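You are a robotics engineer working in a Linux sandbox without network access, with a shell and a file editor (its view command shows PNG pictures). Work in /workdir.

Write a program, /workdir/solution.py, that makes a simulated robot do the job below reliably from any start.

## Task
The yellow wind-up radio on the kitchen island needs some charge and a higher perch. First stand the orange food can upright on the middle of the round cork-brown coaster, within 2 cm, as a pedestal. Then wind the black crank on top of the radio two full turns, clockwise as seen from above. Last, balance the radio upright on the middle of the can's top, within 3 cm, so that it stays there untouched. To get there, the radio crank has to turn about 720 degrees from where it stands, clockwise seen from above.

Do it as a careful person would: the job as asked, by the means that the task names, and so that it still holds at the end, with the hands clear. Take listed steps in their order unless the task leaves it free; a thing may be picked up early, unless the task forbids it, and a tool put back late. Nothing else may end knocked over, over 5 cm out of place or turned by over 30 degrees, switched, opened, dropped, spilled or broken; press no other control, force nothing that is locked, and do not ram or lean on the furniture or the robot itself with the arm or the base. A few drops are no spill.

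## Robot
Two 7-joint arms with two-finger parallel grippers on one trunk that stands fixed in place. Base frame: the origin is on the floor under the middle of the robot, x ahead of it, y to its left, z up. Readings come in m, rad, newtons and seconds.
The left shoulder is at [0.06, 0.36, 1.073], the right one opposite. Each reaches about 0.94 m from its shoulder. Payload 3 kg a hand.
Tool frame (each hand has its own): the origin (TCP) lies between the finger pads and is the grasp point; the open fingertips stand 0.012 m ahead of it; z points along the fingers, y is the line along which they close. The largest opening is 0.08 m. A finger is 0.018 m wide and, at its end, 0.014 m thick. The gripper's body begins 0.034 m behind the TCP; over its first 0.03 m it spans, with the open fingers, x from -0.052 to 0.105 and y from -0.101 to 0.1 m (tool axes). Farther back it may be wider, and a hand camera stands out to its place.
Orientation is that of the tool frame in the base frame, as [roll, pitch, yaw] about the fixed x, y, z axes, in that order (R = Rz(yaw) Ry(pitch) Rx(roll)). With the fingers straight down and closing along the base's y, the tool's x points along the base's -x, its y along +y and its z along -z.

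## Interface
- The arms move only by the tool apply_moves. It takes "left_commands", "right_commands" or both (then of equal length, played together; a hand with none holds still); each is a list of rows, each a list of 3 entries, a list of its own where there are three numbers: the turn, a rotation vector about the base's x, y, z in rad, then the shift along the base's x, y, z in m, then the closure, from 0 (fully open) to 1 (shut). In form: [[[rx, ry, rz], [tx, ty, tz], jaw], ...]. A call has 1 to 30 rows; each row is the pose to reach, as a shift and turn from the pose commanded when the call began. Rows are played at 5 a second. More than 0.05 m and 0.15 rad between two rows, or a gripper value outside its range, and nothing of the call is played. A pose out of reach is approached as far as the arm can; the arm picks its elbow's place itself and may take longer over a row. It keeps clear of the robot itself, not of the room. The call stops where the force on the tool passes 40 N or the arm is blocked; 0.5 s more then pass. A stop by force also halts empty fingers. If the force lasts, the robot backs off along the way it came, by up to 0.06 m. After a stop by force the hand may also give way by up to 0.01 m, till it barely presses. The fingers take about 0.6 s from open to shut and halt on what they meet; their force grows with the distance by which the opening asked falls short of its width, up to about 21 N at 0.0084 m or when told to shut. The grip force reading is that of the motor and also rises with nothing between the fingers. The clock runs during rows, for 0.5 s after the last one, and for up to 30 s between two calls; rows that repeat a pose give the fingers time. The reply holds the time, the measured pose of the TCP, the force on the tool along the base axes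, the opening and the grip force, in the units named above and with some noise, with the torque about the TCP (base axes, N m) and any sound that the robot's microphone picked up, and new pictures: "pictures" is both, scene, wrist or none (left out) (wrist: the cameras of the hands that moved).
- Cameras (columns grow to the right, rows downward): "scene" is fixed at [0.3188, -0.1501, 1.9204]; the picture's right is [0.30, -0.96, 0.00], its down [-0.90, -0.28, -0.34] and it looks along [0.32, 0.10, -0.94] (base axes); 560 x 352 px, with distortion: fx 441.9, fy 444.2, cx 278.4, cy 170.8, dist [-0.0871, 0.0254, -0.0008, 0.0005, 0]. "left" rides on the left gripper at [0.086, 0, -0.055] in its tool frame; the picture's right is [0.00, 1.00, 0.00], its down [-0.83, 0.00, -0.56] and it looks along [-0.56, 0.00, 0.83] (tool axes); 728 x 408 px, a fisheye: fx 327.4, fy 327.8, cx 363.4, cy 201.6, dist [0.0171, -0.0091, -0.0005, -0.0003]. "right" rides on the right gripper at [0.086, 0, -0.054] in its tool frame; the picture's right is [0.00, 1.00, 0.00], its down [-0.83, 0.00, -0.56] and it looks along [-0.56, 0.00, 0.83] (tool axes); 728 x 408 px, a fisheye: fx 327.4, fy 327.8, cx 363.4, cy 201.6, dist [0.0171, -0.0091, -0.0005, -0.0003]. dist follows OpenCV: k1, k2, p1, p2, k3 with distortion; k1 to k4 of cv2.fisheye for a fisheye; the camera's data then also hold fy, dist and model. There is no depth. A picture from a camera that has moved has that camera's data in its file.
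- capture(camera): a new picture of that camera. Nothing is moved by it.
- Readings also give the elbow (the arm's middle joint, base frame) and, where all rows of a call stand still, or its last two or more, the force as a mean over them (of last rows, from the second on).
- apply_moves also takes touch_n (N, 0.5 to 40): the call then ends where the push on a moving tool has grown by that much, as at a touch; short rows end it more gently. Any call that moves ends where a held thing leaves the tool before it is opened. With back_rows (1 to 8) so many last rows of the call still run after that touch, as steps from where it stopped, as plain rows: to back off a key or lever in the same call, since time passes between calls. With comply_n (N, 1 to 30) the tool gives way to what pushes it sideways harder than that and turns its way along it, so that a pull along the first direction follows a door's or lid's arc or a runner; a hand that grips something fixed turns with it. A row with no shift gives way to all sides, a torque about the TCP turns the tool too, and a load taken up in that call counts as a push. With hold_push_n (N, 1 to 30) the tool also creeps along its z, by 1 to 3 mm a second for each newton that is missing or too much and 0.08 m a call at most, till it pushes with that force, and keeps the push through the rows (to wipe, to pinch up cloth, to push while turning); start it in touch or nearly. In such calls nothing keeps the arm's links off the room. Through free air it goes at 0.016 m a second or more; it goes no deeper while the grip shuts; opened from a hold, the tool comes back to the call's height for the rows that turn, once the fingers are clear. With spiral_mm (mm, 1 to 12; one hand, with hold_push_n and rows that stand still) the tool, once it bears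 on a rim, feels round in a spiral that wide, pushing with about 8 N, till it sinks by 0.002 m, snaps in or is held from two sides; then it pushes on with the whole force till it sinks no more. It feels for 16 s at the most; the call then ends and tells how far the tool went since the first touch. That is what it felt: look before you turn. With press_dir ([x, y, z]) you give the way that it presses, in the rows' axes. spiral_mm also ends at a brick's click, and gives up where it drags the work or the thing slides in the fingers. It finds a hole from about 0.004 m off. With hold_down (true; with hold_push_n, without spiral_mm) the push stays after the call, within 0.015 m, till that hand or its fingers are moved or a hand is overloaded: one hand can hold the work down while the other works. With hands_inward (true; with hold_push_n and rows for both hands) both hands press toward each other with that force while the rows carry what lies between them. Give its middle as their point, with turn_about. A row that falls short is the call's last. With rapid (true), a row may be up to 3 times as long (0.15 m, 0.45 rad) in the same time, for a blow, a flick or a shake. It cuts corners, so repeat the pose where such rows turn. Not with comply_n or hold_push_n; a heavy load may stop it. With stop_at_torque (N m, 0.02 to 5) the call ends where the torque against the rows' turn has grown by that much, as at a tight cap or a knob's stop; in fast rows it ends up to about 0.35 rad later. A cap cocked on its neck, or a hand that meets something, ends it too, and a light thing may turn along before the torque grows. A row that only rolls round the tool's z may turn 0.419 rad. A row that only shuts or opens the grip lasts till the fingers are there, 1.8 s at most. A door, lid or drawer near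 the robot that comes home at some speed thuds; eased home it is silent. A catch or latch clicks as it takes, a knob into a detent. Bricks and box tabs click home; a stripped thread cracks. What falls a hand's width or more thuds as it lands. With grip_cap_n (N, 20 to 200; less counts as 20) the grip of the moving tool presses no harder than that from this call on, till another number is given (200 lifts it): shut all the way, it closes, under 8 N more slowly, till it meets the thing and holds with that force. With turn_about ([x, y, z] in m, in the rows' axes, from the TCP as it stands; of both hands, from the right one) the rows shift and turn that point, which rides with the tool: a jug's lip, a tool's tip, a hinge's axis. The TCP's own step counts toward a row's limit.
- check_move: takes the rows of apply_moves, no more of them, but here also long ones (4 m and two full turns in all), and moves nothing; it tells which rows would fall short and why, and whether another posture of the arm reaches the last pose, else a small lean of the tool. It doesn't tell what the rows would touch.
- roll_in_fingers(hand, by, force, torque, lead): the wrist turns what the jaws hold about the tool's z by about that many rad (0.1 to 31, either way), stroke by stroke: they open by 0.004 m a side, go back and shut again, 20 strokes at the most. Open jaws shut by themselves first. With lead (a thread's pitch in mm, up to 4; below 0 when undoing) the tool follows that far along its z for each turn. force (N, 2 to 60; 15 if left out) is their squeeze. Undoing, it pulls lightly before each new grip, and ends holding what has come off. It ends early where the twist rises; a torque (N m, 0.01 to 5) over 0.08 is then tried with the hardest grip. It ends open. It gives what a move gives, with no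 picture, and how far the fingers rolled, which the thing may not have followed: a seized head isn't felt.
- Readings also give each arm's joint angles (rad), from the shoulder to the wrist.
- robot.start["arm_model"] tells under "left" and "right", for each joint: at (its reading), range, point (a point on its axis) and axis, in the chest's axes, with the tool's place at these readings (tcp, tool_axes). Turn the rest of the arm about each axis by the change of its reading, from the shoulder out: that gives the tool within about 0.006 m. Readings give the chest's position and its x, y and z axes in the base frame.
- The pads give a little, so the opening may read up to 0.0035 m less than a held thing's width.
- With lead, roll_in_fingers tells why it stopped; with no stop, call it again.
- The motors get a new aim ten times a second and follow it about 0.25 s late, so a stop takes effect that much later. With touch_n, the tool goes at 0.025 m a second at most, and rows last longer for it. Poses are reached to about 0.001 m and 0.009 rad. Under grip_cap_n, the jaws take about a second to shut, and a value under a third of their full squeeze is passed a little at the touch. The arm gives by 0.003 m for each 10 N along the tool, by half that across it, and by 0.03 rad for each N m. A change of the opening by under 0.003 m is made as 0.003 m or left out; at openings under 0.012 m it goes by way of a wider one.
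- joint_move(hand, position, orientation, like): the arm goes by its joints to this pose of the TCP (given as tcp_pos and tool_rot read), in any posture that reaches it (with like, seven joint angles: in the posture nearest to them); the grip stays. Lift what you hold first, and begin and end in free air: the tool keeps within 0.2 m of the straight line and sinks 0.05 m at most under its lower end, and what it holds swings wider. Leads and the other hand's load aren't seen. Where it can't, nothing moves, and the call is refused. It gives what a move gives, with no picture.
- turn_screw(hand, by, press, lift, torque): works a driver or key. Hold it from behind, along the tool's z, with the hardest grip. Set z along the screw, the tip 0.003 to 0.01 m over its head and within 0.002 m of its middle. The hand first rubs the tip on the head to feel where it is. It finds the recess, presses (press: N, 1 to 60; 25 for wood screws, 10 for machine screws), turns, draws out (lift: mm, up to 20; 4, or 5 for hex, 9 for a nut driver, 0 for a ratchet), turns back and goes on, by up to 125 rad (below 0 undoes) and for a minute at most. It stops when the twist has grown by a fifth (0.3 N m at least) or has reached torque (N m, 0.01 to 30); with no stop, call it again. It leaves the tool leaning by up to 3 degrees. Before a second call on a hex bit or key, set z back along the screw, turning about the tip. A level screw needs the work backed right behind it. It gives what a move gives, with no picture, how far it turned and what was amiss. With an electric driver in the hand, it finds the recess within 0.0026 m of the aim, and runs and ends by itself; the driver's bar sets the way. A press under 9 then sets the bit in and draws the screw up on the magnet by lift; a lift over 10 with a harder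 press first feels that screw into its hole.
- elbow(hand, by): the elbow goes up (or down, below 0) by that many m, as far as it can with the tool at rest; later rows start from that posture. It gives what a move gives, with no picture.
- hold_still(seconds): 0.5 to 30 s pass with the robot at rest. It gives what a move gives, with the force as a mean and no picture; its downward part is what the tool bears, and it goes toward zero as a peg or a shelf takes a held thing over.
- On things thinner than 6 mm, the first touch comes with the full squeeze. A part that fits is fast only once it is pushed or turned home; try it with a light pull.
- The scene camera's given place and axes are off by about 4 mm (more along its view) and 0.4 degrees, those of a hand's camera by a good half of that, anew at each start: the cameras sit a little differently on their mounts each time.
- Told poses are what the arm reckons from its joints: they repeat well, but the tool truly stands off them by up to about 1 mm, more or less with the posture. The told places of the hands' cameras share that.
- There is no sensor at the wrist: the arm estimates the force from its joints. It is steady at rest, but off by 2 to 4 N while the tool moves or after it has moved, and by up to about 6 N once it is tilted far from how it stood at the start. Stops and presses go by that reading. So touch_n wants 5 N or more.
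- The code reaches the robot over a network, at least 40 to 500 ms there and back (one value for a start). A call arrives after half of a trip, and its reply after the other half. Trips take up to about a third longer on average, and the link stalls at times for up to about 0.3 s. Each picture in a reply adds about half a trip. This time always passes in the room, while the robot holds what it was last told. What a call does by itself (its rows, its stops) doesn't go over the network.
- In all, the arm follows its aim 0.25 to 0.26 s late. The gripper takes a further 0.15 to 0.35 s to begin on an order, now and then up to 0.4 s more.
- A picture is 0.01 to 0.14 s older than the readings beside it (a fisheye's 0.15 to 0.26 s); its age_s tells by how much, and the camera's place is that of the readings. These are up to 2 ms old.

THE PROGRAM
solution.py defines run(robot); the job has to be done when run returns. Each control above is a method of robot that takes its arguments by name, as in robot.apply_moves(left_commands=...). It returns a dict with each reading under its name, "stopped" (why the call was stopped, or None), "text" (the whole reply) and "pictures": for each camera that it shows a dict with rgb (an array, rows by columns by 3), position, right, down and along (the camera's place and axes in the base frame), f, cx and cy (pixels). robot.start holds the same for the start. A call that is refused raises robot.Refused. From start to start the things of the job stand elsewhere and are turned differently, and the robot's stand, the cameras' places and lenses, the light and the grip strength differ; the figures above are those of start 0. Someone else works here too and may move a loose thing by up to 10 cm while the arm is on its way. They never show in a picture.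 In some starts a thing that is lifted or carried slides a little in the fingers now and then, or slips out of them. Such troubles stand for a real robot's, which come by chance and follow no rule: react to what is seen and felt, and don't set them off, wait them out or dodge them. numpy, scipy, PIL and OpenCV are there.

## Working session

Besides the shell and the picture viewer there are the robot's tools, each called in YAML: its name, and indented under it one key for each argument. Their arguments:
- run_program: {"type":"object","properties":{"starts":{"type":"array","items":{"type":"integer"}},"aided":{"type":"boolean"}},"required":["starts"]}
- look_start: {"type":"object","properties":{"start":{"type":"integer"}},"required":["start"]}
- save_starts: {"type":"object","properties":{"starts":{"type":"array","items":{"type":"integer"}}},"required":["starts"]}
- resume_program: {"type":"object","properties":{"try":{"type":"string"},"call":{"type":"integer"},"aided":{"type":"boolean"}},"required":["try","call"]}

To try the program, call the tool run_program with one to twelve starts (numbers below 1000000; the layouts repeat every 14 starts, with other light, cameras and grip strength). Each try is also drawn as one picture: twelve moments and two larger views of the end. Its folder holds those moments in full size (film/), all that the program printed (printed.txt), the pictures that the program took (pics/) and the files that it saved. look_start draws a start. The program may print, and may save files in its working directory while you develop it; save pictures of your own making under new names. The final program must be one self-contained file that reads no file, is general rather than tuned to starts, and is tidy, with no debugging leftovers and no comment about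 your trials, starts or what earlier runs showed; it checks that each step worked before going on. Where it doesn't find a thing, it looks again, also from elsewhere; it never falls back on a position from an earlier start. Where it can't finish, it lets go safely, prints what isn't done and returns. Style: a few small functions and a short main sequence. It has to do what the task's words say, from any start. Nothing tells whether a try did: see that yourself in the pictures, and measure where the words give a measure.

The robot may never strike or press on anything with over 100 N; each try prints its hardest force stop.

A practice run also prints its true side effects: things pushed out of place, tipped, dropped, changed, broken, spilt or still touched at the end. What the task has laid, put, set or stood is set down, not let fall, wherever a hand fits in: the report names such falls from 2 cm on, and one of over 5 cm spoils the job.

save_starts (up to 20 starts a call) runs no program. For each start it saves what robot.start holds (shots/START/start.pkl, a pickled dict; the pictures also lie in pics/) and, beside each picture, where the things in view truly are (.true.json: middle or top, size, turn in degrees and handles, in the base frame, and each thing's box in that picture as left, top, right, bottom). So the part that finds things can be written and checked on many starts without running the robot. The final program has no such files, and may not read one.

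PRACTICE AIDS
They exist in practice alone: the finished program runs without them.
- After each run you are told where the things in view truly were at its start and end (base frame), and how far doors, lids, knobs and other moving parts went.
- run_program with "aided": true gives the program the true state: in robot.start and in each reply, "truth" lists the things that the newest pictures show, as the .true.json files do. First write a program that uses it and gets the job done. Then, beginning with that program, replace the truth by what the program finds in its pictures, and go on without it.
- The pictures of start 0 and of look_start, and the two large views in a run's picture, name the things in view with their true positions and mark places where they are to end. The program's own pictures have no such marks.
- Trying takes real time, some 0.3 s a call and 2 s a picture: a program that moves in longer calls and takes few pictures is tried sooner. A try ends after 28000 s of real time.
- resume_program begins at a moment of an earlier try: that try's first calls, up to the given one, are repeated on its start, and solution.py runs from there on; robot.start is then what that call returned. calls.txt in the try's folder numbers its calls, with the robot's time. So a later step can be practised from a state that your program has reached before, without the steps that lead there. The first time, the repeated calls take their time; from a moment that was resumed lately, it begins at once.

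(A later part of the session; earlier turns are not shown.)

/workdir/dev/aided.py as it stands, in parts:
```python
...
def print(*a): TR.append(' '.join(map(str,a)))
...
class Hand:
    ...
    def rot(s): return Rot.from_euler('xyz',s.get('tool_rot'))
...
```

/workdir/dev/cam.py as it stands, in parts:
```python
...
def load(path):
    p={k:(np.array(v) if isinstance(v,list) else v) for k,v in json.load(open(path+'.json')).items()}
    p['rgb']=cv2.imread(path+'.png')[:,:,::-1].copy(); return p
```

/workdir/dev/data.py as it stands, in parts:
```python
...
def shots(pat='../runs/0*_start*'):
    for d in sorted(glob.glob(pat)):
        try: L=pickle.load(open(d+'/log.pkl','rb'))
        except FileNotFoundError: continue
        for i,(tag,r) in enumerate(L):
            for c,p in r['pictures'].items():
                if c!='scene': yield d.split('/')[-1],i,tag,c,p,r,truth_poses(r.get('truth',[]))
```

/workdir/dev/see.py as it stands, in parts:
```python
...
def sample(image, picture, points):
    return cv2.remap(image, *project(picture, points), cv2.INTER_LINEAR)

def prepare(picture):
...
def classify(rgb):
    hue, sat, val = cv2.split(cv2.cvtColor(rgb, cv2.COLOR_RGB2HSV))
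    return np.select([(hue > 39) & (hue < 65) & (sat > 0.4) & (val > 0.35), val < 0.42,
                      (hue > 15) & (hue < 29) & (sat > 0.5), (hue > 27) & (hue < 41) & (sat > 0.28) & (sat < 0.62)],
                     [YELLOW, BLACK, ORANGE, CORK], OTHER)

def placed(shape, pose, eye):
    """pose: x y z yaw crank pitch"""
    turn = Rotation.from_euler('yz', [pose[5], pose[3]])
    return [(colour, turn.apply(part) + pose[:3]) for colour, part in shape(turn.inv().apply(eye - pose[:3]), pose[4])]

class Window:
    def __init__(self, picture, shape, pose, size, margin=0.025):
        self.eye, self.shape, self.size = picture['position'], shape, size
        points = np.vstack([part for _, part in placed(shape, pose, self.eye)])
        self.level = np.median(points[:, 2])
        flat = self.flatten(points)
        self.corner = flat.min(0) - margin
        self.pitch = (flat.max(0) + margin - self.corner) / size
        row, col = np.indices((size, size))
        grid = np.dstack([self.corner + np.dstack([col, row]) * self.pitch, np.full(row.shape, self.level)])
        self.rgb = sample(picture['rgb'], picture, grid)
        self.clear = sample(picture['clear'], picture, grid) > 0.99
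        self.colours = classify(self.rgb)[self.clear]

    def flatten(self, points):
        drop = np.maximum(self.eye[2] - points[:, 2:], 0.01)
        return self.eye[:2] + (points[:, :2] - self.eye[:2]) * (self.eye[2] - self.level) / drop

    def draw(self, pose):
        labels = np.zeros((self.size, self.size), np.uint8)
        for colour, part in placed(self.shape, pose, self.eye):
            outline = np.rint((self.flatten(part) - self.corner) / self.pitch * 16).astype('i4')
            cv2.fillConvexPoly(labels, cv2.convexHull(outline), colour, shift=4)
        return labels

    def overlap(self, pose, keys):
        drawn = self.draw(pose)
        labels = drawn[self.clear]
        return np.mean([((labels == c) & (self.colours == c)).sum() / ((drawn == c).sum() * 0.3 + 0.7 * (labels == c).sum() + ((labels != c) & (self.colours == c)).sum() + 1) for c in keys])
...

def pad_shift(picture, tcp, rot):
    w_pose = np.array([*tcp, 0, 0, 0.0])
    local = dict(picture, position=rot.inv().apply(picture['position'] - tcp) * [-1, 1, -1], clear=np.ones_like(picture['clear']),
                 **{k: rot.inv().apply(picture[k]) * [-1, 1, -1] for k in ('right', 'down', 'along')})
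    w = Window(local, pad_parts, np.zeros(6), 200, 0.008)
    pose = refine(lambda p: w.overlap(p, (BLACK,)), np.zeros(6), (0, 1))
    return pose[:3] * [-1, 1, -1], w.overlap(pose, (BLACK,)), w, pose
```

```bash
cd /workdir/dev; python3 - <<'EOF'
s=open('see.py').read()
a=s.index('class Window'); b=s.index('    def draw')
s=s[:a]+'''class Window:
    def __init__(self, picture, shape, pose, size, margin=0.02):
        self.eye, self.shape, self.size = picture['position'], shape, size
        points = np.vstack([part for _, part in placed(shape, pose, self.eye)])
        ahead = (points.min(0) + points.max(0)) / 2 - self.eye
        side = np.cross(ahead, [np.cos(pose[3]), np.sin(pose[3]), 0.01])
        self.axes = np.array([v / np.linalg.norm(v) for v in (side, np.cross(ahead, side), ahead)])
        flat, border = self.flatten(points), margin / np.linalg.norm(ahead)
        self.corner = flat.min(0) - border
        self.pitch = (flat.max(0) + border - self.corner) / size
        row, col = np.indices((size, size))
        rays = np.dstack([self.corner + np.dstack([col, row]) * self.pitch, np.ones(row.shape)]) @ self.axes
        self.rgb = sample(picture['rgb'], picture, self.eye + rays)
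        self.clear = sample(picture['clear'], picture, self.eye + rays) > 0.99
        self.colours = classify(self.rgb)[self.clear]

    def flatten(self, points):
        local = (points - self.eye) @ self.axes.T
        return local[:, :2] / np.maximum(local[:, 2:], 0.02)

'''+s[b:]
s=s.replace("(hue > 15) & (hue < 29) & (sat > 0.5), (hue > 27) & (hue < 41) & (sat > 0.28) & (sat < 0.62)]","(hue > 10) & (hue < 39) & (sat > 0.6), (hue > 28) & (hue < 41) & (sat > 0.28)]")
s=s.replace("(hue > 39) & (hue < 65)","(hue > 40) & (hue < 65)")
s=s[:s.index('def pad_shift')]+'''
def camera_error(picture, tcp, rot):
    along, across = np.arange(-0.02, 0.018, 0.0002), np.arange(-0.07, 0.0701, 0.0002)
    grid = np.stack(np.meshgrid(along, across, 0.012), -1)[:, :, 0]
    shade = np.clip(sample(picture['rgb'].max(2), picture, tcp + grid @ rot.as_matrix().T), 0.3, 0.5)
    mirror = cv2.matchTemplate(shade[:270], shade[:-221:-1][50:].copy(), cv2.TM_CCOEFF_NORMED).ravel()
    edge = np.diff(cv2.GaussianBlur(shade[(abs(across) > 0.045) & (abs(across) < 0.052)], (9, 9), 0).mean(0))
    return np.array([along[edge.argmax()], (mirror.argmax() - 50) * 0.0001, 0])
'''
open('see.py','w').write(s)
EOF
cat > pads.py <<'EOF'
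from see import *; from data import *
import os
np.set_printoptions(precision=2,suppress=True,linewidth=170)
ids=sorted(int(d) for d in os.listdir('../shots'));V=[]
for c in ('left','right'):
    S=[pickle.load(open(f'../shots/{i}/start.pkl','rb')) for i in ids]
    ims=np.array([cv2.cvtColor(s['pictures'][c]['rgb'],cv2.COLOR_RGB2GRAY).astype(np.float32) for s in S]); m=np.median(ims,0)
    out=[]
    for s,im in zip(S,ims):
        d=[]
        for x0,x1 in ((190,240),(490,540)):
            r=cv2.matchTemplate(im[260:385,x0-15:x1+15],m[280:365,x0:x1],cv2.TM_CCOEFF_NORMED); j=np.unravel_index(r.argmax(),r.shape); d.append((j[0]-20,j[1]-15))
        e=camera_error(prepare(s['pictures'][c]),np.array(s[c+'_tcp_pos']),Rot.from_euler('xyz',s[c+'_tool_rot']))
        out.append((*np.mean(d,0),*e[:2]*1e3))
    out=np.array(out)
    for j in (0,1):
        k=np.polyfit(out[:,j],out[:,2+j],1); res=out[:,2+j]-np.polyval(k,out[:,j])
        print(c,j,k,'mean %.2f std %.2f res %.2f max %.2f'%(out[:,2+j].mean(),out[:,2+j].std(),res.std(),np.abs(res).max()))
last=None
for d,i,tag,c,p,r,P in shots('../runs/010*'):
    if r[c+'_grip_width']>0.079 and c=='right':
        e=camera_error(prepare(p),np.array(r[c+'_tcp_pos']),Rot.from_euler('xyz',r[c+'_tool_rot']))
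        if d!=last: print('\n',d,end=' '); last=d
        print('%.1f/%.1f'%tuple(e[:2]*1e3),end=' ')
EOF
python3 pads.py
```

```text
left 0 [-0.55  6.99] mean 6.76 std 2.57 res 0.83 max 5.15
left 1 [0.37 0.74] mean 0.78 std 1.48 res 0.32 max 1.18
right 0 [-0.52  7.74] mean 7.56 std 2.76 res 0.49 max 1.05
right 1 [ 0.37 -1.75] mean -1.66 std 1.61 res 0.24 max 0.64

 010_start0 6.2/-2.0 5.6/-1.7 6.0/-1.8 6.2/-1.9 6.0/5.0 8.4/-1.8 6.2/-1.9 12.4/-1.8 
 010_start1 9.2/0.1 9.2/0.2 8.8/0.0 
 010_start11 14.0/-0.5 13.8/0.0 13.6/-0.4 13.4/-0.5 13.8/-0.4 13.6/-0.2 16.4/4.8 13.4/-0.8 13.6/-0.4 13.6/-1.0 
 010_start2 8.6/-3.5 8.8/-3.9 9.2/-3.9 8.8/-3.8 8.8/-4.0 8.8/-4.2 9.0/-3.6 8.6/-5.0 8.4/-3.9 8.4/-3.9 9.2/-3.6 
 010_start3 9.2/-2.8 8.8/-2.8 9.0/-3.0 9.0/-3.2 -12.8/2.0 8.6/-3.1 8.6/-2.7 8.6/-4.3 
 010_start5 6.0/-2.0 6.0/-2.3 6.0/-2.9 5.8/-2.2 6.0/5.0 5.4/-2.2 5.6/-2.2 5.2/-5.0 
```

```bash
cd /workdir; ls; ls dev runs; cat dev/aided.py
```

```text
dev
pics
runs
shots
solution.py
start0
dev:
aided.py
cam.py
data.py
e1.py
e2.py
ev.py
geom.py
geom2.py
lib.py
pads.py
radio.png
scene_a.png
scene_b.png
see.py
sheet.py
stats.py
v.png
wrist.png

runs:
002_start0
003_start0
004_start5
005_start5
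006_start5
007_start5
010_start0
010_start1
010_start11
010_start2
010_start3
010_start5
import numpy as np, pickle
from scipy.spatial.transform import Rotation as Rot
np.set_printoptions(precision=4, suppress=True, linewidth=160)
TABLE=0.91
SHOULDER={'left':np.array([0.06,0.36,1.073]),'right':np.array([0.06,-0.36,1.073])}
DOWN=Rot.from_rotvec([0,np.pi,0])
LOG=[]; T={}; TR=[]
def print(*a): TR.append(' '.join(map(str,a)))
def wrap(a): return (a+np.pi)%(2*np.pi)-np.pi
def unit(a): return np.array([np.cos(a),np.sin(a),0.0])
def up(h): return np.array([0,0,h])
def at(p,z): return np.array([p[0],p[1],z])
def aim(heading,tilt=0.0): return Rot.from_euler('yz',[-tilt,heading])*DOWN
def note(r,tag):
    for t in r.get('truth',[]): T[t['name']]=t
    if r.get('pictures'): LOG.append((tag,{k:v for k,v in r.items() if k!='text'}))
class Hand:
    def __init__(s,robot,side):
        s.robot,s.side,s.reading=robot,side,robot.start; s.jaw=0.0; s.heading=0.0; s.tilt=0.0
    def get(s,k): return np.array(s.reading[s.side+'_'+k])
    @property
    def pos(s): return s.get('tcp_pos')
    @property
    def rot(s): return Rot.from_euler('xyz',s.get('tool_rot'))
    def bearing(s,p): d=p-SHOULDER[s.side]; return np.arctan2(d[1],d[0])
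    def stretch(s,p,heading=0,tilt=0):
        z=aim(heading,tilt).apply([0,0,1]); d=p-0.2065*z-SHOULDER[s.side]; a=d@z
        return np.hypot(a,np.linalg.norm(d-a*z)-0.088)
    def lean(s,p):
        for t in np.radians(np.arange(0,55,5)):
            if s.stretch(p,s.bearing(p),t)<0.695: return t
    def play(s,poses,tag='',**kw):
        for i in range(0,len(poses),30):
            p0,r0=s.pos,s.rot
            rows=[[list((aim(h,t)*r0.inv()).as_rotvec()),list(p-p0),s.jaw] for p,h,t in poses[i:i+30]]
            s.reading=s.robot.apply_moves(**{s.side+'_commands':rows},**kw); note(s.reading,tag)
            y=s.rot.apply([0,1,0]); hh=poses[i:i+30][-1][1]; s.heading=hh+wrap(np.arctan2(-y[0],y[1])-hh)
            z=s.rot.apply([0,0,1]); s.tilt=np.arctan2(z@unit(s.heading),-z[2])
            for ln in s.reading['text'].split('\n'):
                if 'out of reach' in ln or 'sound' in ln: print('  !!',tag,ln[:200])
            if s.reading['stopped']: print('STOP',tag,s.reading['stopped'][:75]); break
        if tag: s.show(tag, poses[-1][0])
        return s.reading['stopped']
    def move(s,p,heading=None,tilt=None,step=0.03,tag='',**kw):
        a=np.r_[s.pos,s.heading,s.tilt]; b=np.r_[p,s.heading if heading is None else heading,s.tilt if tilt is None else tilt]
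        n=int(max(1,np.ceil(np.linalg.norm((b-a)[:3])/step),np.ceil(np.linalg.norm((b-a)[3:])/0.11)))
        return s.play([(q[:3],q[3],q[4]) for q in np.linspace(a,b,n+1)[1:]],tag,**kw)
    def grip(s,w,tag='',**kw):
        s.jaw=float(np.clip(1-w/0.08,0,1))
        s.reading=s.robot.apply_moves(**{s.side+'_commands':[[[0,0,0],[0,0,0],s.jaw]]*2},**kw); note(s.reading,tag)
        if tag: s.show(tag)
    def look(s,tag='look'):
        s.reading=s.robot.apply_moves(**{s.side+'_commands':[[[0,0,0],[0,0,0],s.jaw]]},pictures='wrist'); note(s.reading,tag); s.show(tag)
    def show(s,tag,goal=None):
        tt={t['name']:t for t in s.reading.get('truth',[])} if s.reading.get('pictures') else {}
        ex=''
        for n,k in (('peaches can','can'),('coaster','co'),('crank weather radio','ra')):
            if n in tt: ex+=f" {k}{tt[n]['centre']},{tt[n]['yaw']},{tt[n]['tilt']}"
        if 'radio crank' in tt: ex+=f" cr{tt['radio crank']['now']}"
        e='' if goal is None else ' err%.1f'%(1e3*np.linalg.norm(goal-s.pos))
        print(f"{s.reading['time_s']} {s.side[0]} {tag}",s.pos.round(3),e,'F',s.get('contact_force'),'w',s.get('grip_width'),ex)
    def park(s):
        s.move(at(s.pos,max(s.pos[2],1.2)))
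        s.move(np.array([0.42,SHOULDER[s.side][1]*1.15,1.27]),0,0,step=0.04)
def can(): return np.array(T['peaches can']['centre'])
def coaster(): return np.array(T['coaster']['centre'])
def radio(): return np.array(T['radio crank']['pivot']),np.radians(T['crank weather radio']['yaw']),np.array(T['radio crank']['handles'][0]),np.radians(T['radio crank']['now'])

def stand_can(hands):
    h=min(hands,key=lambda h:max(h.stretch(at(can(),1.02)),h.stretch(at(coaster(),1.02))))
    [o.park() for o in hands if o is not h]
    for j in range(4):
        if stand_once(h): break
        h.grip(0.08); h.move(at(h.pos,1.08),tilt=h.lean(at(h.pos,1.08))); h.look('after slip')
    return h
def lost(h): return h.get('grip_width')<0.06
def stand_once(h):
    for k in range(3):
        c=can(); g=at(c,0.998); tilt=h.lean(g+up(0.05)); hd=h.bearing(g)
        h.move(g+up(0.08),hd,h.lean(g+up(0.08))); h.look('can hover')
        if np.linalg.norm(can()-c)<0.005: break
    tilt=h.lean(g+up(0.03))
    h.move(g+up(0.045),hd,tilt)
    h.move(g,step=0.005,touch_n=10,tag='can down'); h.grip(0,'can grip',pictures='wrist')
    h.move(h.pos+up(0.03),step=0.01); h.look('can lifted')
    if lost(h): return False
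    co=coaster()
    h.move(at(co,h.pos[2]),h.bearing(co),step=0.02,tag='carry'); h.look('over coaster')
    if lost(h): return False
    h.move(at(coaster(),h.pos[2])-at(can()-h.pos,0))
    h.move(h.pos-up(0.04),step=0.004,touch_n=7,tag='set',pictures='wrist')
    h.grip(0.08,'open'); h.move(h.pos+up(0.08),tilt=h.lean(h.pos+up(0.08))); h.look('can stood')
    return True
def stage(R,placer):
    piv,yaw,knob,_=radio(); c=can()
    best=None
    for x in np.arange(0.6,0.9,0.01):
        for y in np.arange(piv[1],0.2,0.01):
            p=np.array([x,y,1.0])
            if R.stretch(at(p,1.04)+0.048*unit(R.bearing(p)))>0.70 or placer.stretch(at(p,1.13))>0.705: continue
            path=np.linspace(piv,p,12)[:,None,:2]+np.linspace(-0.06,0.06,5)[None,:,None]*np.array([0,1])
            if np.linalg.norm(path-c[:2],axis=-1).min()<0.11: continue
            cost=np.linalg.norm(p-piv)
            if best is None or cost<best[0]: best=(cost,p)
    return best[1]
def wind(R,placer):
    for k in range(4):
        piv,yaw,knob,_=radio(); g=at(knob,1.036); hv=g+up(0.08)-0.04*unit(R.bearing(g))
        R.move(hv,R.bearing(g),R.lean(hv)); R.look('radio hover')
        if np.linalg.norm(radio()[2]-knob)>0.005: continue
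        spot=stage(R,placer); print('spot',spot)
        if np.linalg.norm((spot-piv)[:2])<0.025: break
        R.grip(0.05); R.move(g+up(0.035),tilt=R.lean(g+up(0.035))); R.move(g,step=0.005,touch_n=10,tag='knob down'); R.grip(0,'knob grip',pictures='wrist')
        d=at(spot-piv,0); p0=R.pos
        for f in (1/3,2/3,1): R.move(p0+d*f,step=0.012,tag='drag',pictures='wrist')
        R.grip(0.08); R.move(R.pos+up(0.06)); R.look('dragged')
    for k in range(5):
        piv,yaw,knob,now=radio(); left=np.radians(724)-now
        if left<np.radians(5): break
        by=min(left,np.radians(250)); h0=R.bearing(piv)+0.8+by/2
        g=at(knob,1.036)
        R.move(g+up(0.06),h0,0); R.look('stroke hover'); R.grip(0.05)
        piv,yaw,knob,now=radio(); g=at(knob,1.036)
        R.move(g+up(0.025)); R.move(g,step=0.005,touch_n=10,tag='knob down'); R.grip(0,'knob grip')
        p0=R.pos; c=at(piv,p0[2])
        R.play([(c+Rot.from_rotvec(up(-a)).apply(p0-c),h0-a,0) for a in np.linspace(0,by,int(by/0.12)+2)[1:]],'stroke')
        R.grip(0.08); R.move(R.pos+up(0.06)); R.show('after stroke'); T['radio crank']['handles']=[list(R.pos)]; T['radio crank']['now']+=np.degrees(by)
def perch(h):
    for j in range(4):
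        if perch_once(h): break
        h.grip(0.08); h.move(at(h.pos,max(1.10,h.pos[2]))); h.look('after slip')
def perch_once(h):
    for k in range(3):
        piv,yaw,knob,_=radio(); g=at(piv,1.0)
        hd=yaw
        if h.side=='right': hd=yaw+np.pi
        h.move(at(h.pos,max(h.pos[2],1.12)))
        h.move(g+up(0.10),hd,0,tag='hover'); h.look('radio grasp hover')
        if np.linalg.norm(radio()[0]-piv)<0.005: break
    h.move(g+up(0.06)); h.move(g,step=0.005,touch_n=10,tag='radio down'); h.grip(0,'radio grip',pictures='wrist')
    h.move(h.pos+up(0.135),step=0.015,tag='lift'); h.look('radio lifted')
    if lost(h): return False
    c=can()
    h.move(at(c,h.pos[2]),hd-wrap(yaw+np.pi/2),step=0.02,tag='carry',pictures='both'); h.look('over can')
    if lost(h): return False
    h.move(h.pos-up(0.045),step=0.004,touch_n=8,tag='set',pictures='wrist')
    h.grip(0.08,'open'); h.move(h.pos+up(0.06),tilt=h.lean(h.pos+up(0.06)) if abs(wrap(h.heading-h.bearing(h.pos)))<0.5 else 0,step=0.015,tag='leave'); h.look('perched')
    return True
def run(robot):
    note(robot.start,'start')
    L,R=Hand(robot,'left'),Hand(robot,'right')
    try:
        h=stand_can([L,R])
        placer=R if R.stretch(at(can(),1.14))<0.70 else L
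        if h is L: L.park()
        wind(R,placer)
        if placer is L: R.park()
        perch(placer); placer.park(); placer.look('end')
    finally:
        pickle.dump(LOG,open('log.pkl','wb')); open('trace.txt','w').write('\n'.join(TR))
```

```bash
cd /workdir; cat dev/see.py; echo ------; cat dev/data.py; echo ------; cat dev/ev.py; echo -----; cat dev/geom.py; echo ----; cat dev/pads.py; echo ----; cat dev/sheet.py
```

```text
from itertools import product

import cv2
import numpy as np
from scipy.optimize import minimize
from scipy.spatial.transform import Rotation

TABLE = 0.91
OTHER, ORANGE, CORK, YELLOW, BLACK, METAL = range(6)

def box(x, y, z):
    return np.array(list(product(x, y, z)))

def drum(radius, z, x=0.0):
    turn = np.linspace(0, 2 * np.pi, 32, endpoint=False)
    return np.array([[x + radius * np.cos(a), radius * np.sin(a), h] for a in turn for h in z])

G = dict(bl=0.0765, bw=0.0345, bt=0.093, br=0.011, pl=0.0855, pw=0.0355, pt=0.091, hr=0.007, a0=0.104, a1=0.11, aw=0.006, ax=0.005,
         kr=0.0085, k1=0.134, cr=0.0365, lr=0.0362, c0=0.0, c1=0.106, sx=0.057, s0=0.015, s1=0.076, px=0.009, p0=-0.012, p1=0.008, pi=0.04, po=0.054)

def can_parts(eye, crank):
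    return [(ORANGE, drum(G['cr'], (G['c0'], G['c1']))), (METAL, drum(G['lr'], (G['c1'], 0.11)))]

def coaster_parts(eye, crank):
    return [(CORK, drum(0.05, (0, 0.006)))]

def radio_parts(eye, crank):
    g = G
    body = np.vstack([box((-g['bl'], g['bl']), (-w, w), (0.004, h)) for w, h in ((g['bw'], g['bt']-g['br']), (g['bw']-.3*g['br'], g['bt']-.3*g['br']), (g['bw']-g['br'], g['bt']))])
    outer = [(eye[0] > g['bl'], box((g['bl'], g['pl']), (-g['pw'], g['pw']), (0, g['pt']))),
             (eye[0] < -g['bl'], box((-g['bl'], -g['pl']), (-g['pw'], g['pw']), (0, g['pt']))),
             (eye[1] < -0.035, box((-0.075, -0.022), (-0.035, -0.036), (0.012, 0.066))),
             (eye[1] > 0.035, box((-g['sx'], g['sx']), (0.035, 0.036), (g['s0'], g['s1']))),
             (eye[1] < -0.035, box((0.031, 0.049), (-0.035, -0.052), (0.021, 0.039))),
             (eye[1] < -0.035, box((-0.011, -0.005), (-0.035, -0.055), (0.028, 0.036)))]
    handle = [drum(g['hr'], (g['bt'], g['a0'])), box((-g['ax'], 0.052), (-g['aw'], g['aw']), (g['a0'], g['a1'])), drum(g['kr'], (g['a1'], g['k1']), 0.048)]
    turn = Rotation.from_euler('z', -crank)
    return ([(BLACK, part) for near, part in outer if not near] + [(YELLOW, body)]
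            + [(BLACK, part) for near, part in outer if near] + [(BLACK, turn.apply(part)) for part in handle])

def pad_parts(eye, crank):
    return [(BLACK, box((-G['px'], G['px']), (s * G['pi'], s * G['po']), (G['p0'], G['p1']))) for s in (-1, 1)]

def project(picture, points):
    d = points - picture['position']
    x, y, z = (d @ picture[axis] for axis in ('right', 'down', 'along'))
    r = np.hypot(x, y) + 1e-9
    angle = np.arctan2(r, z)
    scale = angle * np.polyval([*picture['dist'][::-1], 1], angle ** 2) / r
    return (picture['f'] * x * scale + picture['cx']).astype('f4'), (picture['fy'] * y * scale + picture['cy']).astype('f4')

def sample(image, picture, points):
    return cv2.remap(image, *project(picture, points), cv2.INTER_LINEAR)

def prepare(picture):
    rgb = picture['rgb'].astype('f4') / 255
    _, sat, val = cv2.split(cv2.cvtColor(rgb, cv2.COLOR_RGB2HSV))
    pale = (sat < 0.3) & (val > 0.3)
    low, high = np.percentile(val[pale], [60, 90])
    rgb /= np.median(rgb[pale & (val >= low) & (val <= high)], axis=0)
    row, col = np.indices(val.shape)
    x, y = (col - picture['cx']) / picture['f'], (row - picture['cy']) / picture['fy']
    clear = (np.hypot(x, y) < 1.08) & (y < 0.5) & ((y < 0.22) | (abs(x) < 0.3))
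    return dict(picture, rgb=rgb, clear=clear.astype('f4'))

def classify(rgb):
    hue, sat, val = cv2.split(cv2.cvtColor(rgb, cv2.COLOR_RGB2HSV))
    return np.select([(hue > 40) & (hue < 65) & (sat > 0.4) & (val > 0.35), val < 0.42,
                      (hue > 10) & (hue < 39) & (sat > 0.6), (hue > 28) & (hue < 41) & (sat > 0.28)],
                     [YELLOW, BLACK, ORANGE, CORK], OTHER)

def placed(shape, pose, eye):
    """pose: x y z yaw crank pitch"""
    turn = Rotation.from_euler('yz', [pose[5], pose[3]])
    return [(colour, turn.apply(part) + pose[:3]) for colour, part in shape(turn.inv().apply(eye - pose[:3]), pose[4])]

class Window:
    def __init__(self, picture, shape, pose, size, margin=0.02):
        self.eye, self.shape, self.size = picture['position'], shape, size
        points = np.vstack([part for _, part in placed(shape, pose, self.eye)])
        ahead = (points.min(0) + points.max(0)) / 2 - self.eye
        side = np.cross(ahead, [np.cos(pose[3]), np.sin(pose[3]), 0.01])
        self.axes = np.array([v / np.linalg.norm(v) for v in (side, np.cross(ahead, side), ahead)])
        flat, border = self.flatten(points), margin / np.linalg.norm(ahead)
        self.corner = flat.min(0) - border
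        self.pitch = (flat.max(0) + border - self.corner) / size
        row, col = np.indices((size, size))
        rays = np.dstack([self.corner + np.dstack([col, row]) * self.pitch, np.ones(row.shape)]) @ self.axes
        self.rgb = sample(picture['rgb'], picture, self.eye + rays)
        self.clear = sample(picture['clear'], picture, self.eye + rays) > 0.99
        self.colours = classify(self.rgb)[self.clear]

    def flatten(self, points):
        local = (points - self.eye) @ self.axes.T
        return local[:, :2] / np.maximum(local[:, 2:], 0.02)

    def draw(self, pose):
        labels = np.zeros((self.size, self.size), np.uint8)
        for colour, part in placed(self.shape, pose, self.eye):
            outline = np.rint((self.flatten(part) - self.corner) / self.pitch * 16).astype('i4')
            cv2.fillConvexPoly(labels, cv2.convexHull(outline), colour, shift=4)
        return labels

    def overlap(self, pose, keys):
        drawn = self.draw(pose)
        labels = drawn[self.clear]
        return np.mean([((labels == c) & (self.colours == c)).sum() / ((drawn == c).sum() * 0.3 + 0.7 * (labels == c).sum() + ((labels != c) & (self.colours == c)).sum() + 1) for c in keys])

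    def tones(self, k=20):
        px = self.rgb[self.clear]
        from scipy.cluster.vq import kmeans2, vq
        book, _ = kmeans2(px[::7], k, minit='++', seed=0)
        self.tone = vq(px, book)[0]; self.k = k

    def info(self, pose):
        joint = np.bincount(self.draw(pose)[self.clear].astype(int) * self.k + self.tone, minlength=6 * self.k).reshape(6, -1) + 0.01
        return (joint * np.log(joint / joint.sum(1, keepdims=True))).sum() / joint.sum()

STEP = np.array([0.006, 0.006, 0.006, 0.08, 0.12, 0.06])
def refine(score, pose, free):
    basis = np.diag(STEP)[list(free)]
    simplex = np.vstack([np.zeros(len(basis)), np.eye(len(basis))])
    best = minimize(lambda q: -score(pose + q @ basis), simplex[0], method='Nelder-Mead', options=dict(initial_simplex=simplex, xatol=0.02, fatol=1e-3))
    return pose + best.x @ basis

THINGS = dict(can=(can_parts, (ORANGE,), 0.03), coaster=(coaster_parts, (CORK,), 0.006), radio=(radio_parts, (YELLOW, BLACK), 0.08))

def search(picture, name, base):
    shape, keys, height = THINGS[name]
    grid = np.stack(np.meshgrid(np.arange(0.48, 1.02, 0.015), np.arange(-0.42, 0.55, 0.015), base), -1)[:, :, 0]
    share = cv2.blur((classify(picture['rgb']) == keys[0]) * picture['clear'], (15, 15))
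    spots = grid[sample(share, picture, grid + [0, 0, height]) > 0.15]
    best = (0, None)
    for spot in spots:
        for yaw in np.arange(0, np.pi, np.pi / 6) if name == 'radio' else [0]:
            pose = np.array([*spot, yaw, 0, 0])
            score = Window(picture, shape, pose, 40).overlap(pose, keys[:1])
            if score > best[0]: best = (score, pose)
    return best[1], len(spots)

def locate(picture, name, base=TABLE, mi=True):
    shape, keys, _ = THINGS[name]
    pose, n = search(picture, name, base)
    if pose is None: return None, 0, 0
    free = (0, 1, 3) if name == 'radio' else (0, 1)
    w = Window(picture, shape, pose, 120, 0.04)
    pose = refine(lambda p: w.overlap(p, keys), pose, free)
    w = Window(picture, shape, pose, 260)
    if name == 'radio':
        pose = max((pose + [0, 0, 0, flip, crank, 0] for flip in (0, np.pi) for crank in np.arange(0, 6.28, 0.15)), key=lambda p: w.overlap(p, keys))
        free = (0, 1, 3, 4)
    pose = refine(lambda p: w.overlap(p, keys), pose, free)
    if mi:
        w.tones(); pose = refine(w.info, pose, free)
    return pose, w.overlap(pose, keys), n


def camera_error(picture, tcp, rot):
    along, across = np.arange(-0.02, 0.018, 0.0002), np.arange(-0.07, 0.0701, 0.0002)
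    grid = np.stack(np.meshgrid(along, across, 0.012), -1)[:, :, 0]
    shade = np.clip(sample(picture['rgb'].max(2), picture, tcp + grid @ rot.as_matrix().T), 0.3, 0.5)
    mirror = cv2.matchTemplate(shade[:270], shade[:-221:-1][50:].copy(), cv2.TM_CCOEFF_NORMED).ravel()
    edge = np.diff(cv2.GaussianBlur(shade[(abs(across) > 0.045) & (abs(across) < 0.052)], (9, 9), 0).mean(0))
    return np.array([along[edge.argmax()], (mirror.argmax() - 50) * 0.0001, 0])
------
import pickle,glob,numpy as np
from scipy.spatial.transform import Rotation as Rot
def truth_poses(ts):
    T={t['name']:t for t in ts}; P={}
    for n,k in (('peaches can','can'),('coaster','coaster')):
        if n in T: P[k]=np.array([*T[n]['centre'][:2],T[n]['foot_top_z'][0],0,0,0])
    if 'radio crank' in T and 'crank weather radio' in T:
        c,r=T['radio crank'],T['crank weather radio']
        P['radio']=np.array([*c['pivot'][:2],c['pivot'][2]-0.1,np.radians(r['yaw']),np.radians(c['now']),0])
    return P
def shots(pat='../runs/0*_start*'):
    for d in sorted(glob.glob(pat)):
        try: L=pickle.load(open(d+'/log.pkl','rb'))
        except FileNotFoundError: continue
        for i,(tag,r) in enumerate(L):
            for c,p in r['pictures'].items():
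                if c!='scene': yield d.split('/')[-1],i,tag,c,p,r,truth_poses(r.get('truth',[]))
------
from see import *; from data import *
import os,json,time,sys
from multiprocessing import Pool
np.set_printoptions(precision=1,suppress=True,linewidth=170)
exec(open('pads.py').read().split('ids=')[0].split('np.set_print')[1].split('\n',1)[1])
def wrap(a): return (a+np.pi)%(2*np.pi)-np.pi
def job(a):
    key,c,p,r,P,name=a
    p=prepare(p); rot=Rot.from_euler('xyz',r[c+'_tool_rot'])
    if r[c+'_grip_width']>0.079: p['position']=p['position']-rot.apply([0,sideways(p,np.array(r[c+'_tcp_pos']),rot)[0],0])
    out=[];t=time.time()
    for mi in (False,True):
        pose,sc,n=locate(p,name,P[name][2],mi)
        if pose is None: return key,name,None
        e=pose-P[name]; out.append(np.r_[(e[:3]@rot.as_matrix())[:2]*1e3,np.degrees(wrap(e[3:5])),sc*100])
    return key,name,np.r_[out[0],out[1],n,time.time()-t]
J=[]
if sys.argv[1]=='start':
  for i in sorted(int(d) for d in os.listdir('../shots'))[:28]:
    s=pickle.load(open(f'../shots/{i}/start.pkl','rb'))
    P=truth_poses([t for c in ('scene','left','right') for t in json.load(open(f'../shots/{i}/pics/000_{c}.true.json'))['things']])
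    for c in('left','right'):
        for name in P: J.append(((i,c),c,s['pictures'][c],s,P,name))
else:
  for d,i,tag,c,p,r,P in shots():
    for name in {'can hover':['can'],'can stood':['can','coaster'],'over coaster':['coaster'],'radio hover':['radio'],'stroke hover':['radio'],'radio grasp hover':['radio'],'perched':['radio'],'dragged':['radio']}.get(tag,[]):
        if name in P: J.append(((d,i,tag),c,p,r,P,name))
with Pool(2) as pool: R=pool.map(job,J)
for name in THINGS:
    print(name,'none:',[k for k,n,e in R if n==name and e is None])
    E=np.array([e for k,n,e in R if n==name and e is not None]); good=(np.abs(E[:,5:7]).max(1)<8)&(np.abs(E[:,7:9]).max(1)<8)
    print(' n',len(E),good.sum(),'\n mean',E[good].mean(0),'\n std ',E[good].std(0),'\n max ',np.abs(E[good]).max(0),'\n min score',np.sort(E[good,9])[:6])
    for (k,n,e),g in zip([x for x in R if x[1]==name and x[2] is not None],good):
        if not g: print('  bad',k,e)
-----
from see import *; from data import *
np.set_printoptions(precision=4,suppress=True,linewidth=170)
W=[];C=[]
for d,i,tag,c,p,r,P in shots('../runs/010*'):
    if tag in('radio hover','stroke hover','radio grasp hover') and 'radio' in P and d[-1] in '025':
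        w=Window(prepare(p),radio_parts,P['radio'],300); w.tones(); W.append([w,P['radio'],(0,1,3,4)])
    if tag in('can hover','can stood') and 'can' in P and (tag=='can hover'):
        w=Window(prepare(p),can_parts,P['can'],300); w.tones(); C.append([w,P['can'],(0,1)])
for S,keys in ((W,'bl bw bt br pl pw pt hr a0 a1 aw ax kr k1'.split()),(C,'cr lr c0 c1'.split())):
  for it in range(3):
    for e in S: e[1]=refine(e[0].info,e[1],e[2])
    for k in keys:
        v0=G[k]; sc=[]
        ds=np.arange(-3,4)*(0.001 if it<2 else 0.0005)
        for dv in ds: G[k]=v0+dv; sc.append(sum(e[0].info(e[1]) for e in S))
        G[k]=round(v0+ds[np.argmax(sc)],4)
    print({k:float(G[k]) for k in keys})
ims=[]
for w,pose,_ in W[::max(1,len(W)//10)][:10]+C[:5]:
    l=w.draw(pose); im=np.clip(w.rgb[:,:,::-1]*220,0,255).astype(np.uint8); im[~w.clear]//=2
    im[cv2.morphologyEx(l,cv2.MORPH_GRADIENT,np.ones((2,2)))>0]=(255,0,255); ims.append(im)
cv2.imwrite('v.png',np.vstack([np.hstack(ims[j:j+5]) for j in (0,5,10)]))
----
from see import *; from data import *
import os
np.set_printoptions(precision=2,suppress=True,linewidth=170)
ids=sorted(int(d) for d in os.listdir('../shots'));V=[]
for c in ('left','right'):
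    S=[pickle.load(open(f'../shots/{i}/start.pkl','rb')) for i in ids]
    ims=np.array([cv2.cvtColor(s['pictures'][c]['rgb'],cv2.COLOR_RGB2GRAY).astype(np.float32) for s in S]); m=np.median(ims,0)
    out=[]
    for s,im in zip(S,ims):
        d=[]
        for x0,x1 in ((190,240),(490,540)):
            r=cv2.matchTemplate(im[260:385,x0-15:x1+15],m[280:365,x0:x1],cv2.TM_CCOEFF_NORMED); j=np.unravel_index(r.argmax(),r.shape); d.append((j[0]-20,j[1]-15))
        e=camera_error(prepare(s['pictures'][c]),np.array(s[c+'_tcp_pos']),Rot.from_euler('xyz',s[c+'_tool_rot']))
        out.append((*np.mean(d,0),*e[:2]*1e3))
    out=np.array(out)
    for j in (0,1):
        k=np.polyfit(out[:,j],out[:,2+j],1); res=out[:,2+j]-np.polyval(k,out[:,j])
        print(c,j,k,'mean %.2f std %.2f res %.2f max %.2f'%(out[:,2+j].mean(),out[:,2+j].std(),res.std(),np.abs(res).max()))
last=None
for d,i,tag,c,p,r,P in shots('../runs/010*'):
    if r[c+'_grip_width']>0.079 and c=='right':
        e=camera_error(prepare(p),np.array(r[c+'_tcp_pos']),Rot.from_euler('xyz',r[c+'_tool_rot']))
        if d!=last: print('\n',d,end=' '); last=d
        print('%.1f/%.1f'%tuple(e[:2]*1e3),end=' ')
----
import sys,pickle,cv2,numpy as np
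L=pickle.load(open(sys.argv[1]+'/log.pkl','rb')); tags=sys.argv[2].split(','); sc=float(sys.argv[3]) if len(sys.argv)>3 else 0.7
ims=[]
for i,(tag,r) in enumerate(L):
    if tag in tags or str(i) in tags:
        for c,p in r['pictures'].items():
            if c=='scene': continue
            im=cv2.resize(p['rgb'][:,:,::-1],None,fx=sc,fy=sc,interpolation=cv2.INTER_AREA); cv2.putText(im,f'{i} {tag}',(5,18),0,.6,(0,255,0),2); ims.append(im)
n=3 if sc<=0.75 else 2
while len(ims)%n: ims.append(ims[0]*0)
cv2.imwrite('dev/v.png',np.vstack([np.hstack(ims[j:j+n]) for j in range(0,len(ims),n)]))
```

```bash
cd /workdir; python dev/sheet.py runs/010_start0 "can hover,can grip,over coaster,can stood,radio hover,knob grip,stroke hover,radio grasp hover,radio lifted,over can,perched" 0.6; head -c 3500 runs/010_start0/trace.txt
```

```text
5.9 l can hover [ 0.592 -0.059  1.078]  F [ 0.1  1.1 -0.6] w 0.08  can[0.592, -0.059, 0.965],148.0,0 co[0.726, 0.085, 0.913],-170.0,0 ra[0.77, -0.193, 0.958],-90.0,0 cr-0.0
9.4 l can down [ 0.592 -0.059  0.998]  err0.7 F [0.4 0.8 0.7] w 0.08 
11.3 l can grip [ 0.592 -0.058  0.998]  F [-0.1  0.9  1.5] w 0.0735  can[0.592, -0.059, 0.965],148.0,0 co[0.726, 0.085, 0.913],-170.0,0 ra[0.77, -0.193, 0.958],-90.0,0 cr-0.0
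14.2 l can lifted [ 0.592 -0.058  1.028]  F [ 0.3  0.2 -6.1] w 0.0722  can[0.594, -0.061, 0.974],141.0,0 co[0.726, 0.085, 0.913],-170.0,0 ra[0.77, -0.193, 0.958],-90.0,0 cr-0.0
16.8 l carry [0.726 0.086 1.031]  err2.7 F [-1.   1.7  2.3] w 0.0719 
17.7 l over coaster [0.726 0.085 1.031]  F [0.2 2.5 2.9] w 0.0719  can[0.728, 0.084, 0.971],157.0,0 co[0.727, 0.086, 0.913],-170.0,0 ra[0.77, -0.193, 0.958],-90.0,0 cr-0.0
STOP set stopped in row 3 (left hand): the force on the tool changed by as much as w
19.7 l set [0.725 0.086 1.031]  err39.9 F [-0.4  0.  -0.6] w 0.0719  can[0.726, 0.085, 0.971],157.0,0 co[0.727, 0.086, 0.913],-170.0,0 ra[0.77, -0.193, 0.958],-90.0,0 cr-0.0
21.0 l open [0.725 0.086 1.031]  F [0.  1.3 0.8] w 0.08 
23.0 l can stood [0.725 0.087 1.11 ]  F [-1.2  1.2 -0.6] w 0.08  can[0.727, 0.085, 0.971],157.0,0 co[0.727, 0.086, 0.913],-170.0,0 ra[0.77, -0.193, 0.958],-90.0,0 cr-0.0
31.4 r radio hover [ 0.731 -0.249  1.116]  F [-1.1 -2.2  1. ] w 0.08  can[0.727, 0.085, 0.971],157.0,0 co[0.727, 0.086, 0.913],-170.0,0 ra[0.77, -0.193, 0.958],-90.0,0 cr-0.0
spot [ 0.65  -0.085  1.   ]
36.3 r knob down [ 0.769 -0.243  1.036]  err0.9 F [-0.9 -1.5  0.6] w 0.0499 
37.9 r knob grip [ 0.769 -0.244  1.036]  F [-1.  -1.9  0.8] w 0.0174  can[0.727, 0.085, 0.971],157.0,0 co[0.727, 0.086, 0.913],-170.0,0 ra[0.77, -0.193, 0.958],-90.0,0 cr0.0
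39.8 r drag [ 0.729 -0.207  1.036]  err0.4 F [-0.3 -3.4  0.5] w 0.0174  can[0.727, 0.085, 0.971],157.0,0 co[0.727, 0.086, 0.913],-170.0,0 ra[0.732, -0.157, 0.958],-88.0,0 cr3.6
42.2 r drag [ 0.69  -0.17   1.036]  err1.1 F [-1.4 -3.1 -0.2] w 0.0174  can[0.727, 0.085, 0.971],157.0,0 co[0.727, 0.086, 0.913],-170.0,0 ra[0.692, -0.119, 0.958],-88.0,0 cr3.9
43.9 r drag [ 0.649 -0.134  1.036]  err0.4 F [-0.3 -1.2  0.6] w 0.0174  can[0.727, 0.085, 0.971],157.0,0 co[0.727, 0.086, 0.913],-170.0,0 ra[0.652, -0.084, 0.958],-96.0,0 cr-4.4
48.5 r dragged [ 0.648 -0.133  1.096]  F [-1.7 -1.1  0.9] w 0.08  can[0.727, 0.085, 0.971],157.0,0 co[0.727, 0.086, 0.913],-170.0,0 ra[0.652, -0.084, 0.958],-97.0,0 cr-4.4
50.5 r radio hover [ 0.613 -0.148  1.116]  F [-0.6 -2.3  0.4] w 0.08  can[0.727, 0.085, 0.971],157.0,0 co[0.727, 0.086, 0.913],-170.0,0 ra[0.652, -0.084, 0.958],-97.0,0 cr-4.4
spot [ 0.65  -0.086  1.   ]
57.6 r stroke hover [ 0.65  -0.134  1.096]  F [-1.5 -0.7  0.9] w 0.08  can[0.727, 0.085, 0.971],157.0,0 co[0.727, 0.086, 0.913],-170.0,0 ra[0.652, -0.084, 0.958],-97.0,0 cr-4.4
61.8 r knob down [ 0.65  -0.134  1.036]  err0.4 F [-0.7 -1.1  0.5] w 0.0499 
63.2 r knob grip [ 0.65  -0.134  1.036]  F [ 0.2 -0.9  1. ] w 0.0177 
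71.8 r stroke [ 0.696 -0.07   1.036]  err0.5 F [0.7 1.2 1.2] w 0.0177 
74.8 r after stroke [ 0.696 -0.07   1.096]  F [-0.9 -1.   0.6] w 0.08 
84.7 r stroke hover [ 0.696 -0.07   1.096]  F [-1.6 -0.8  0.7] w 0.08  can[0.727, 0.085, 0.971],157.0,0 co[0.727, 0.086, 0.913],-170.0,0 ra[0.652, -0.086, 0.958],-99.0,0 cr239.8
89.0 r knob down [ 0.696 -0.07   1.037]  err0.6 F [ 0.  -0.1  0.3] w 0.0499 
90.4 r knob grip [ 0.696 -0.069  1.036]  F [0.  0.2 0.1] w 0.0177 
98.7 r stroke [ 0.609 -0.06
```

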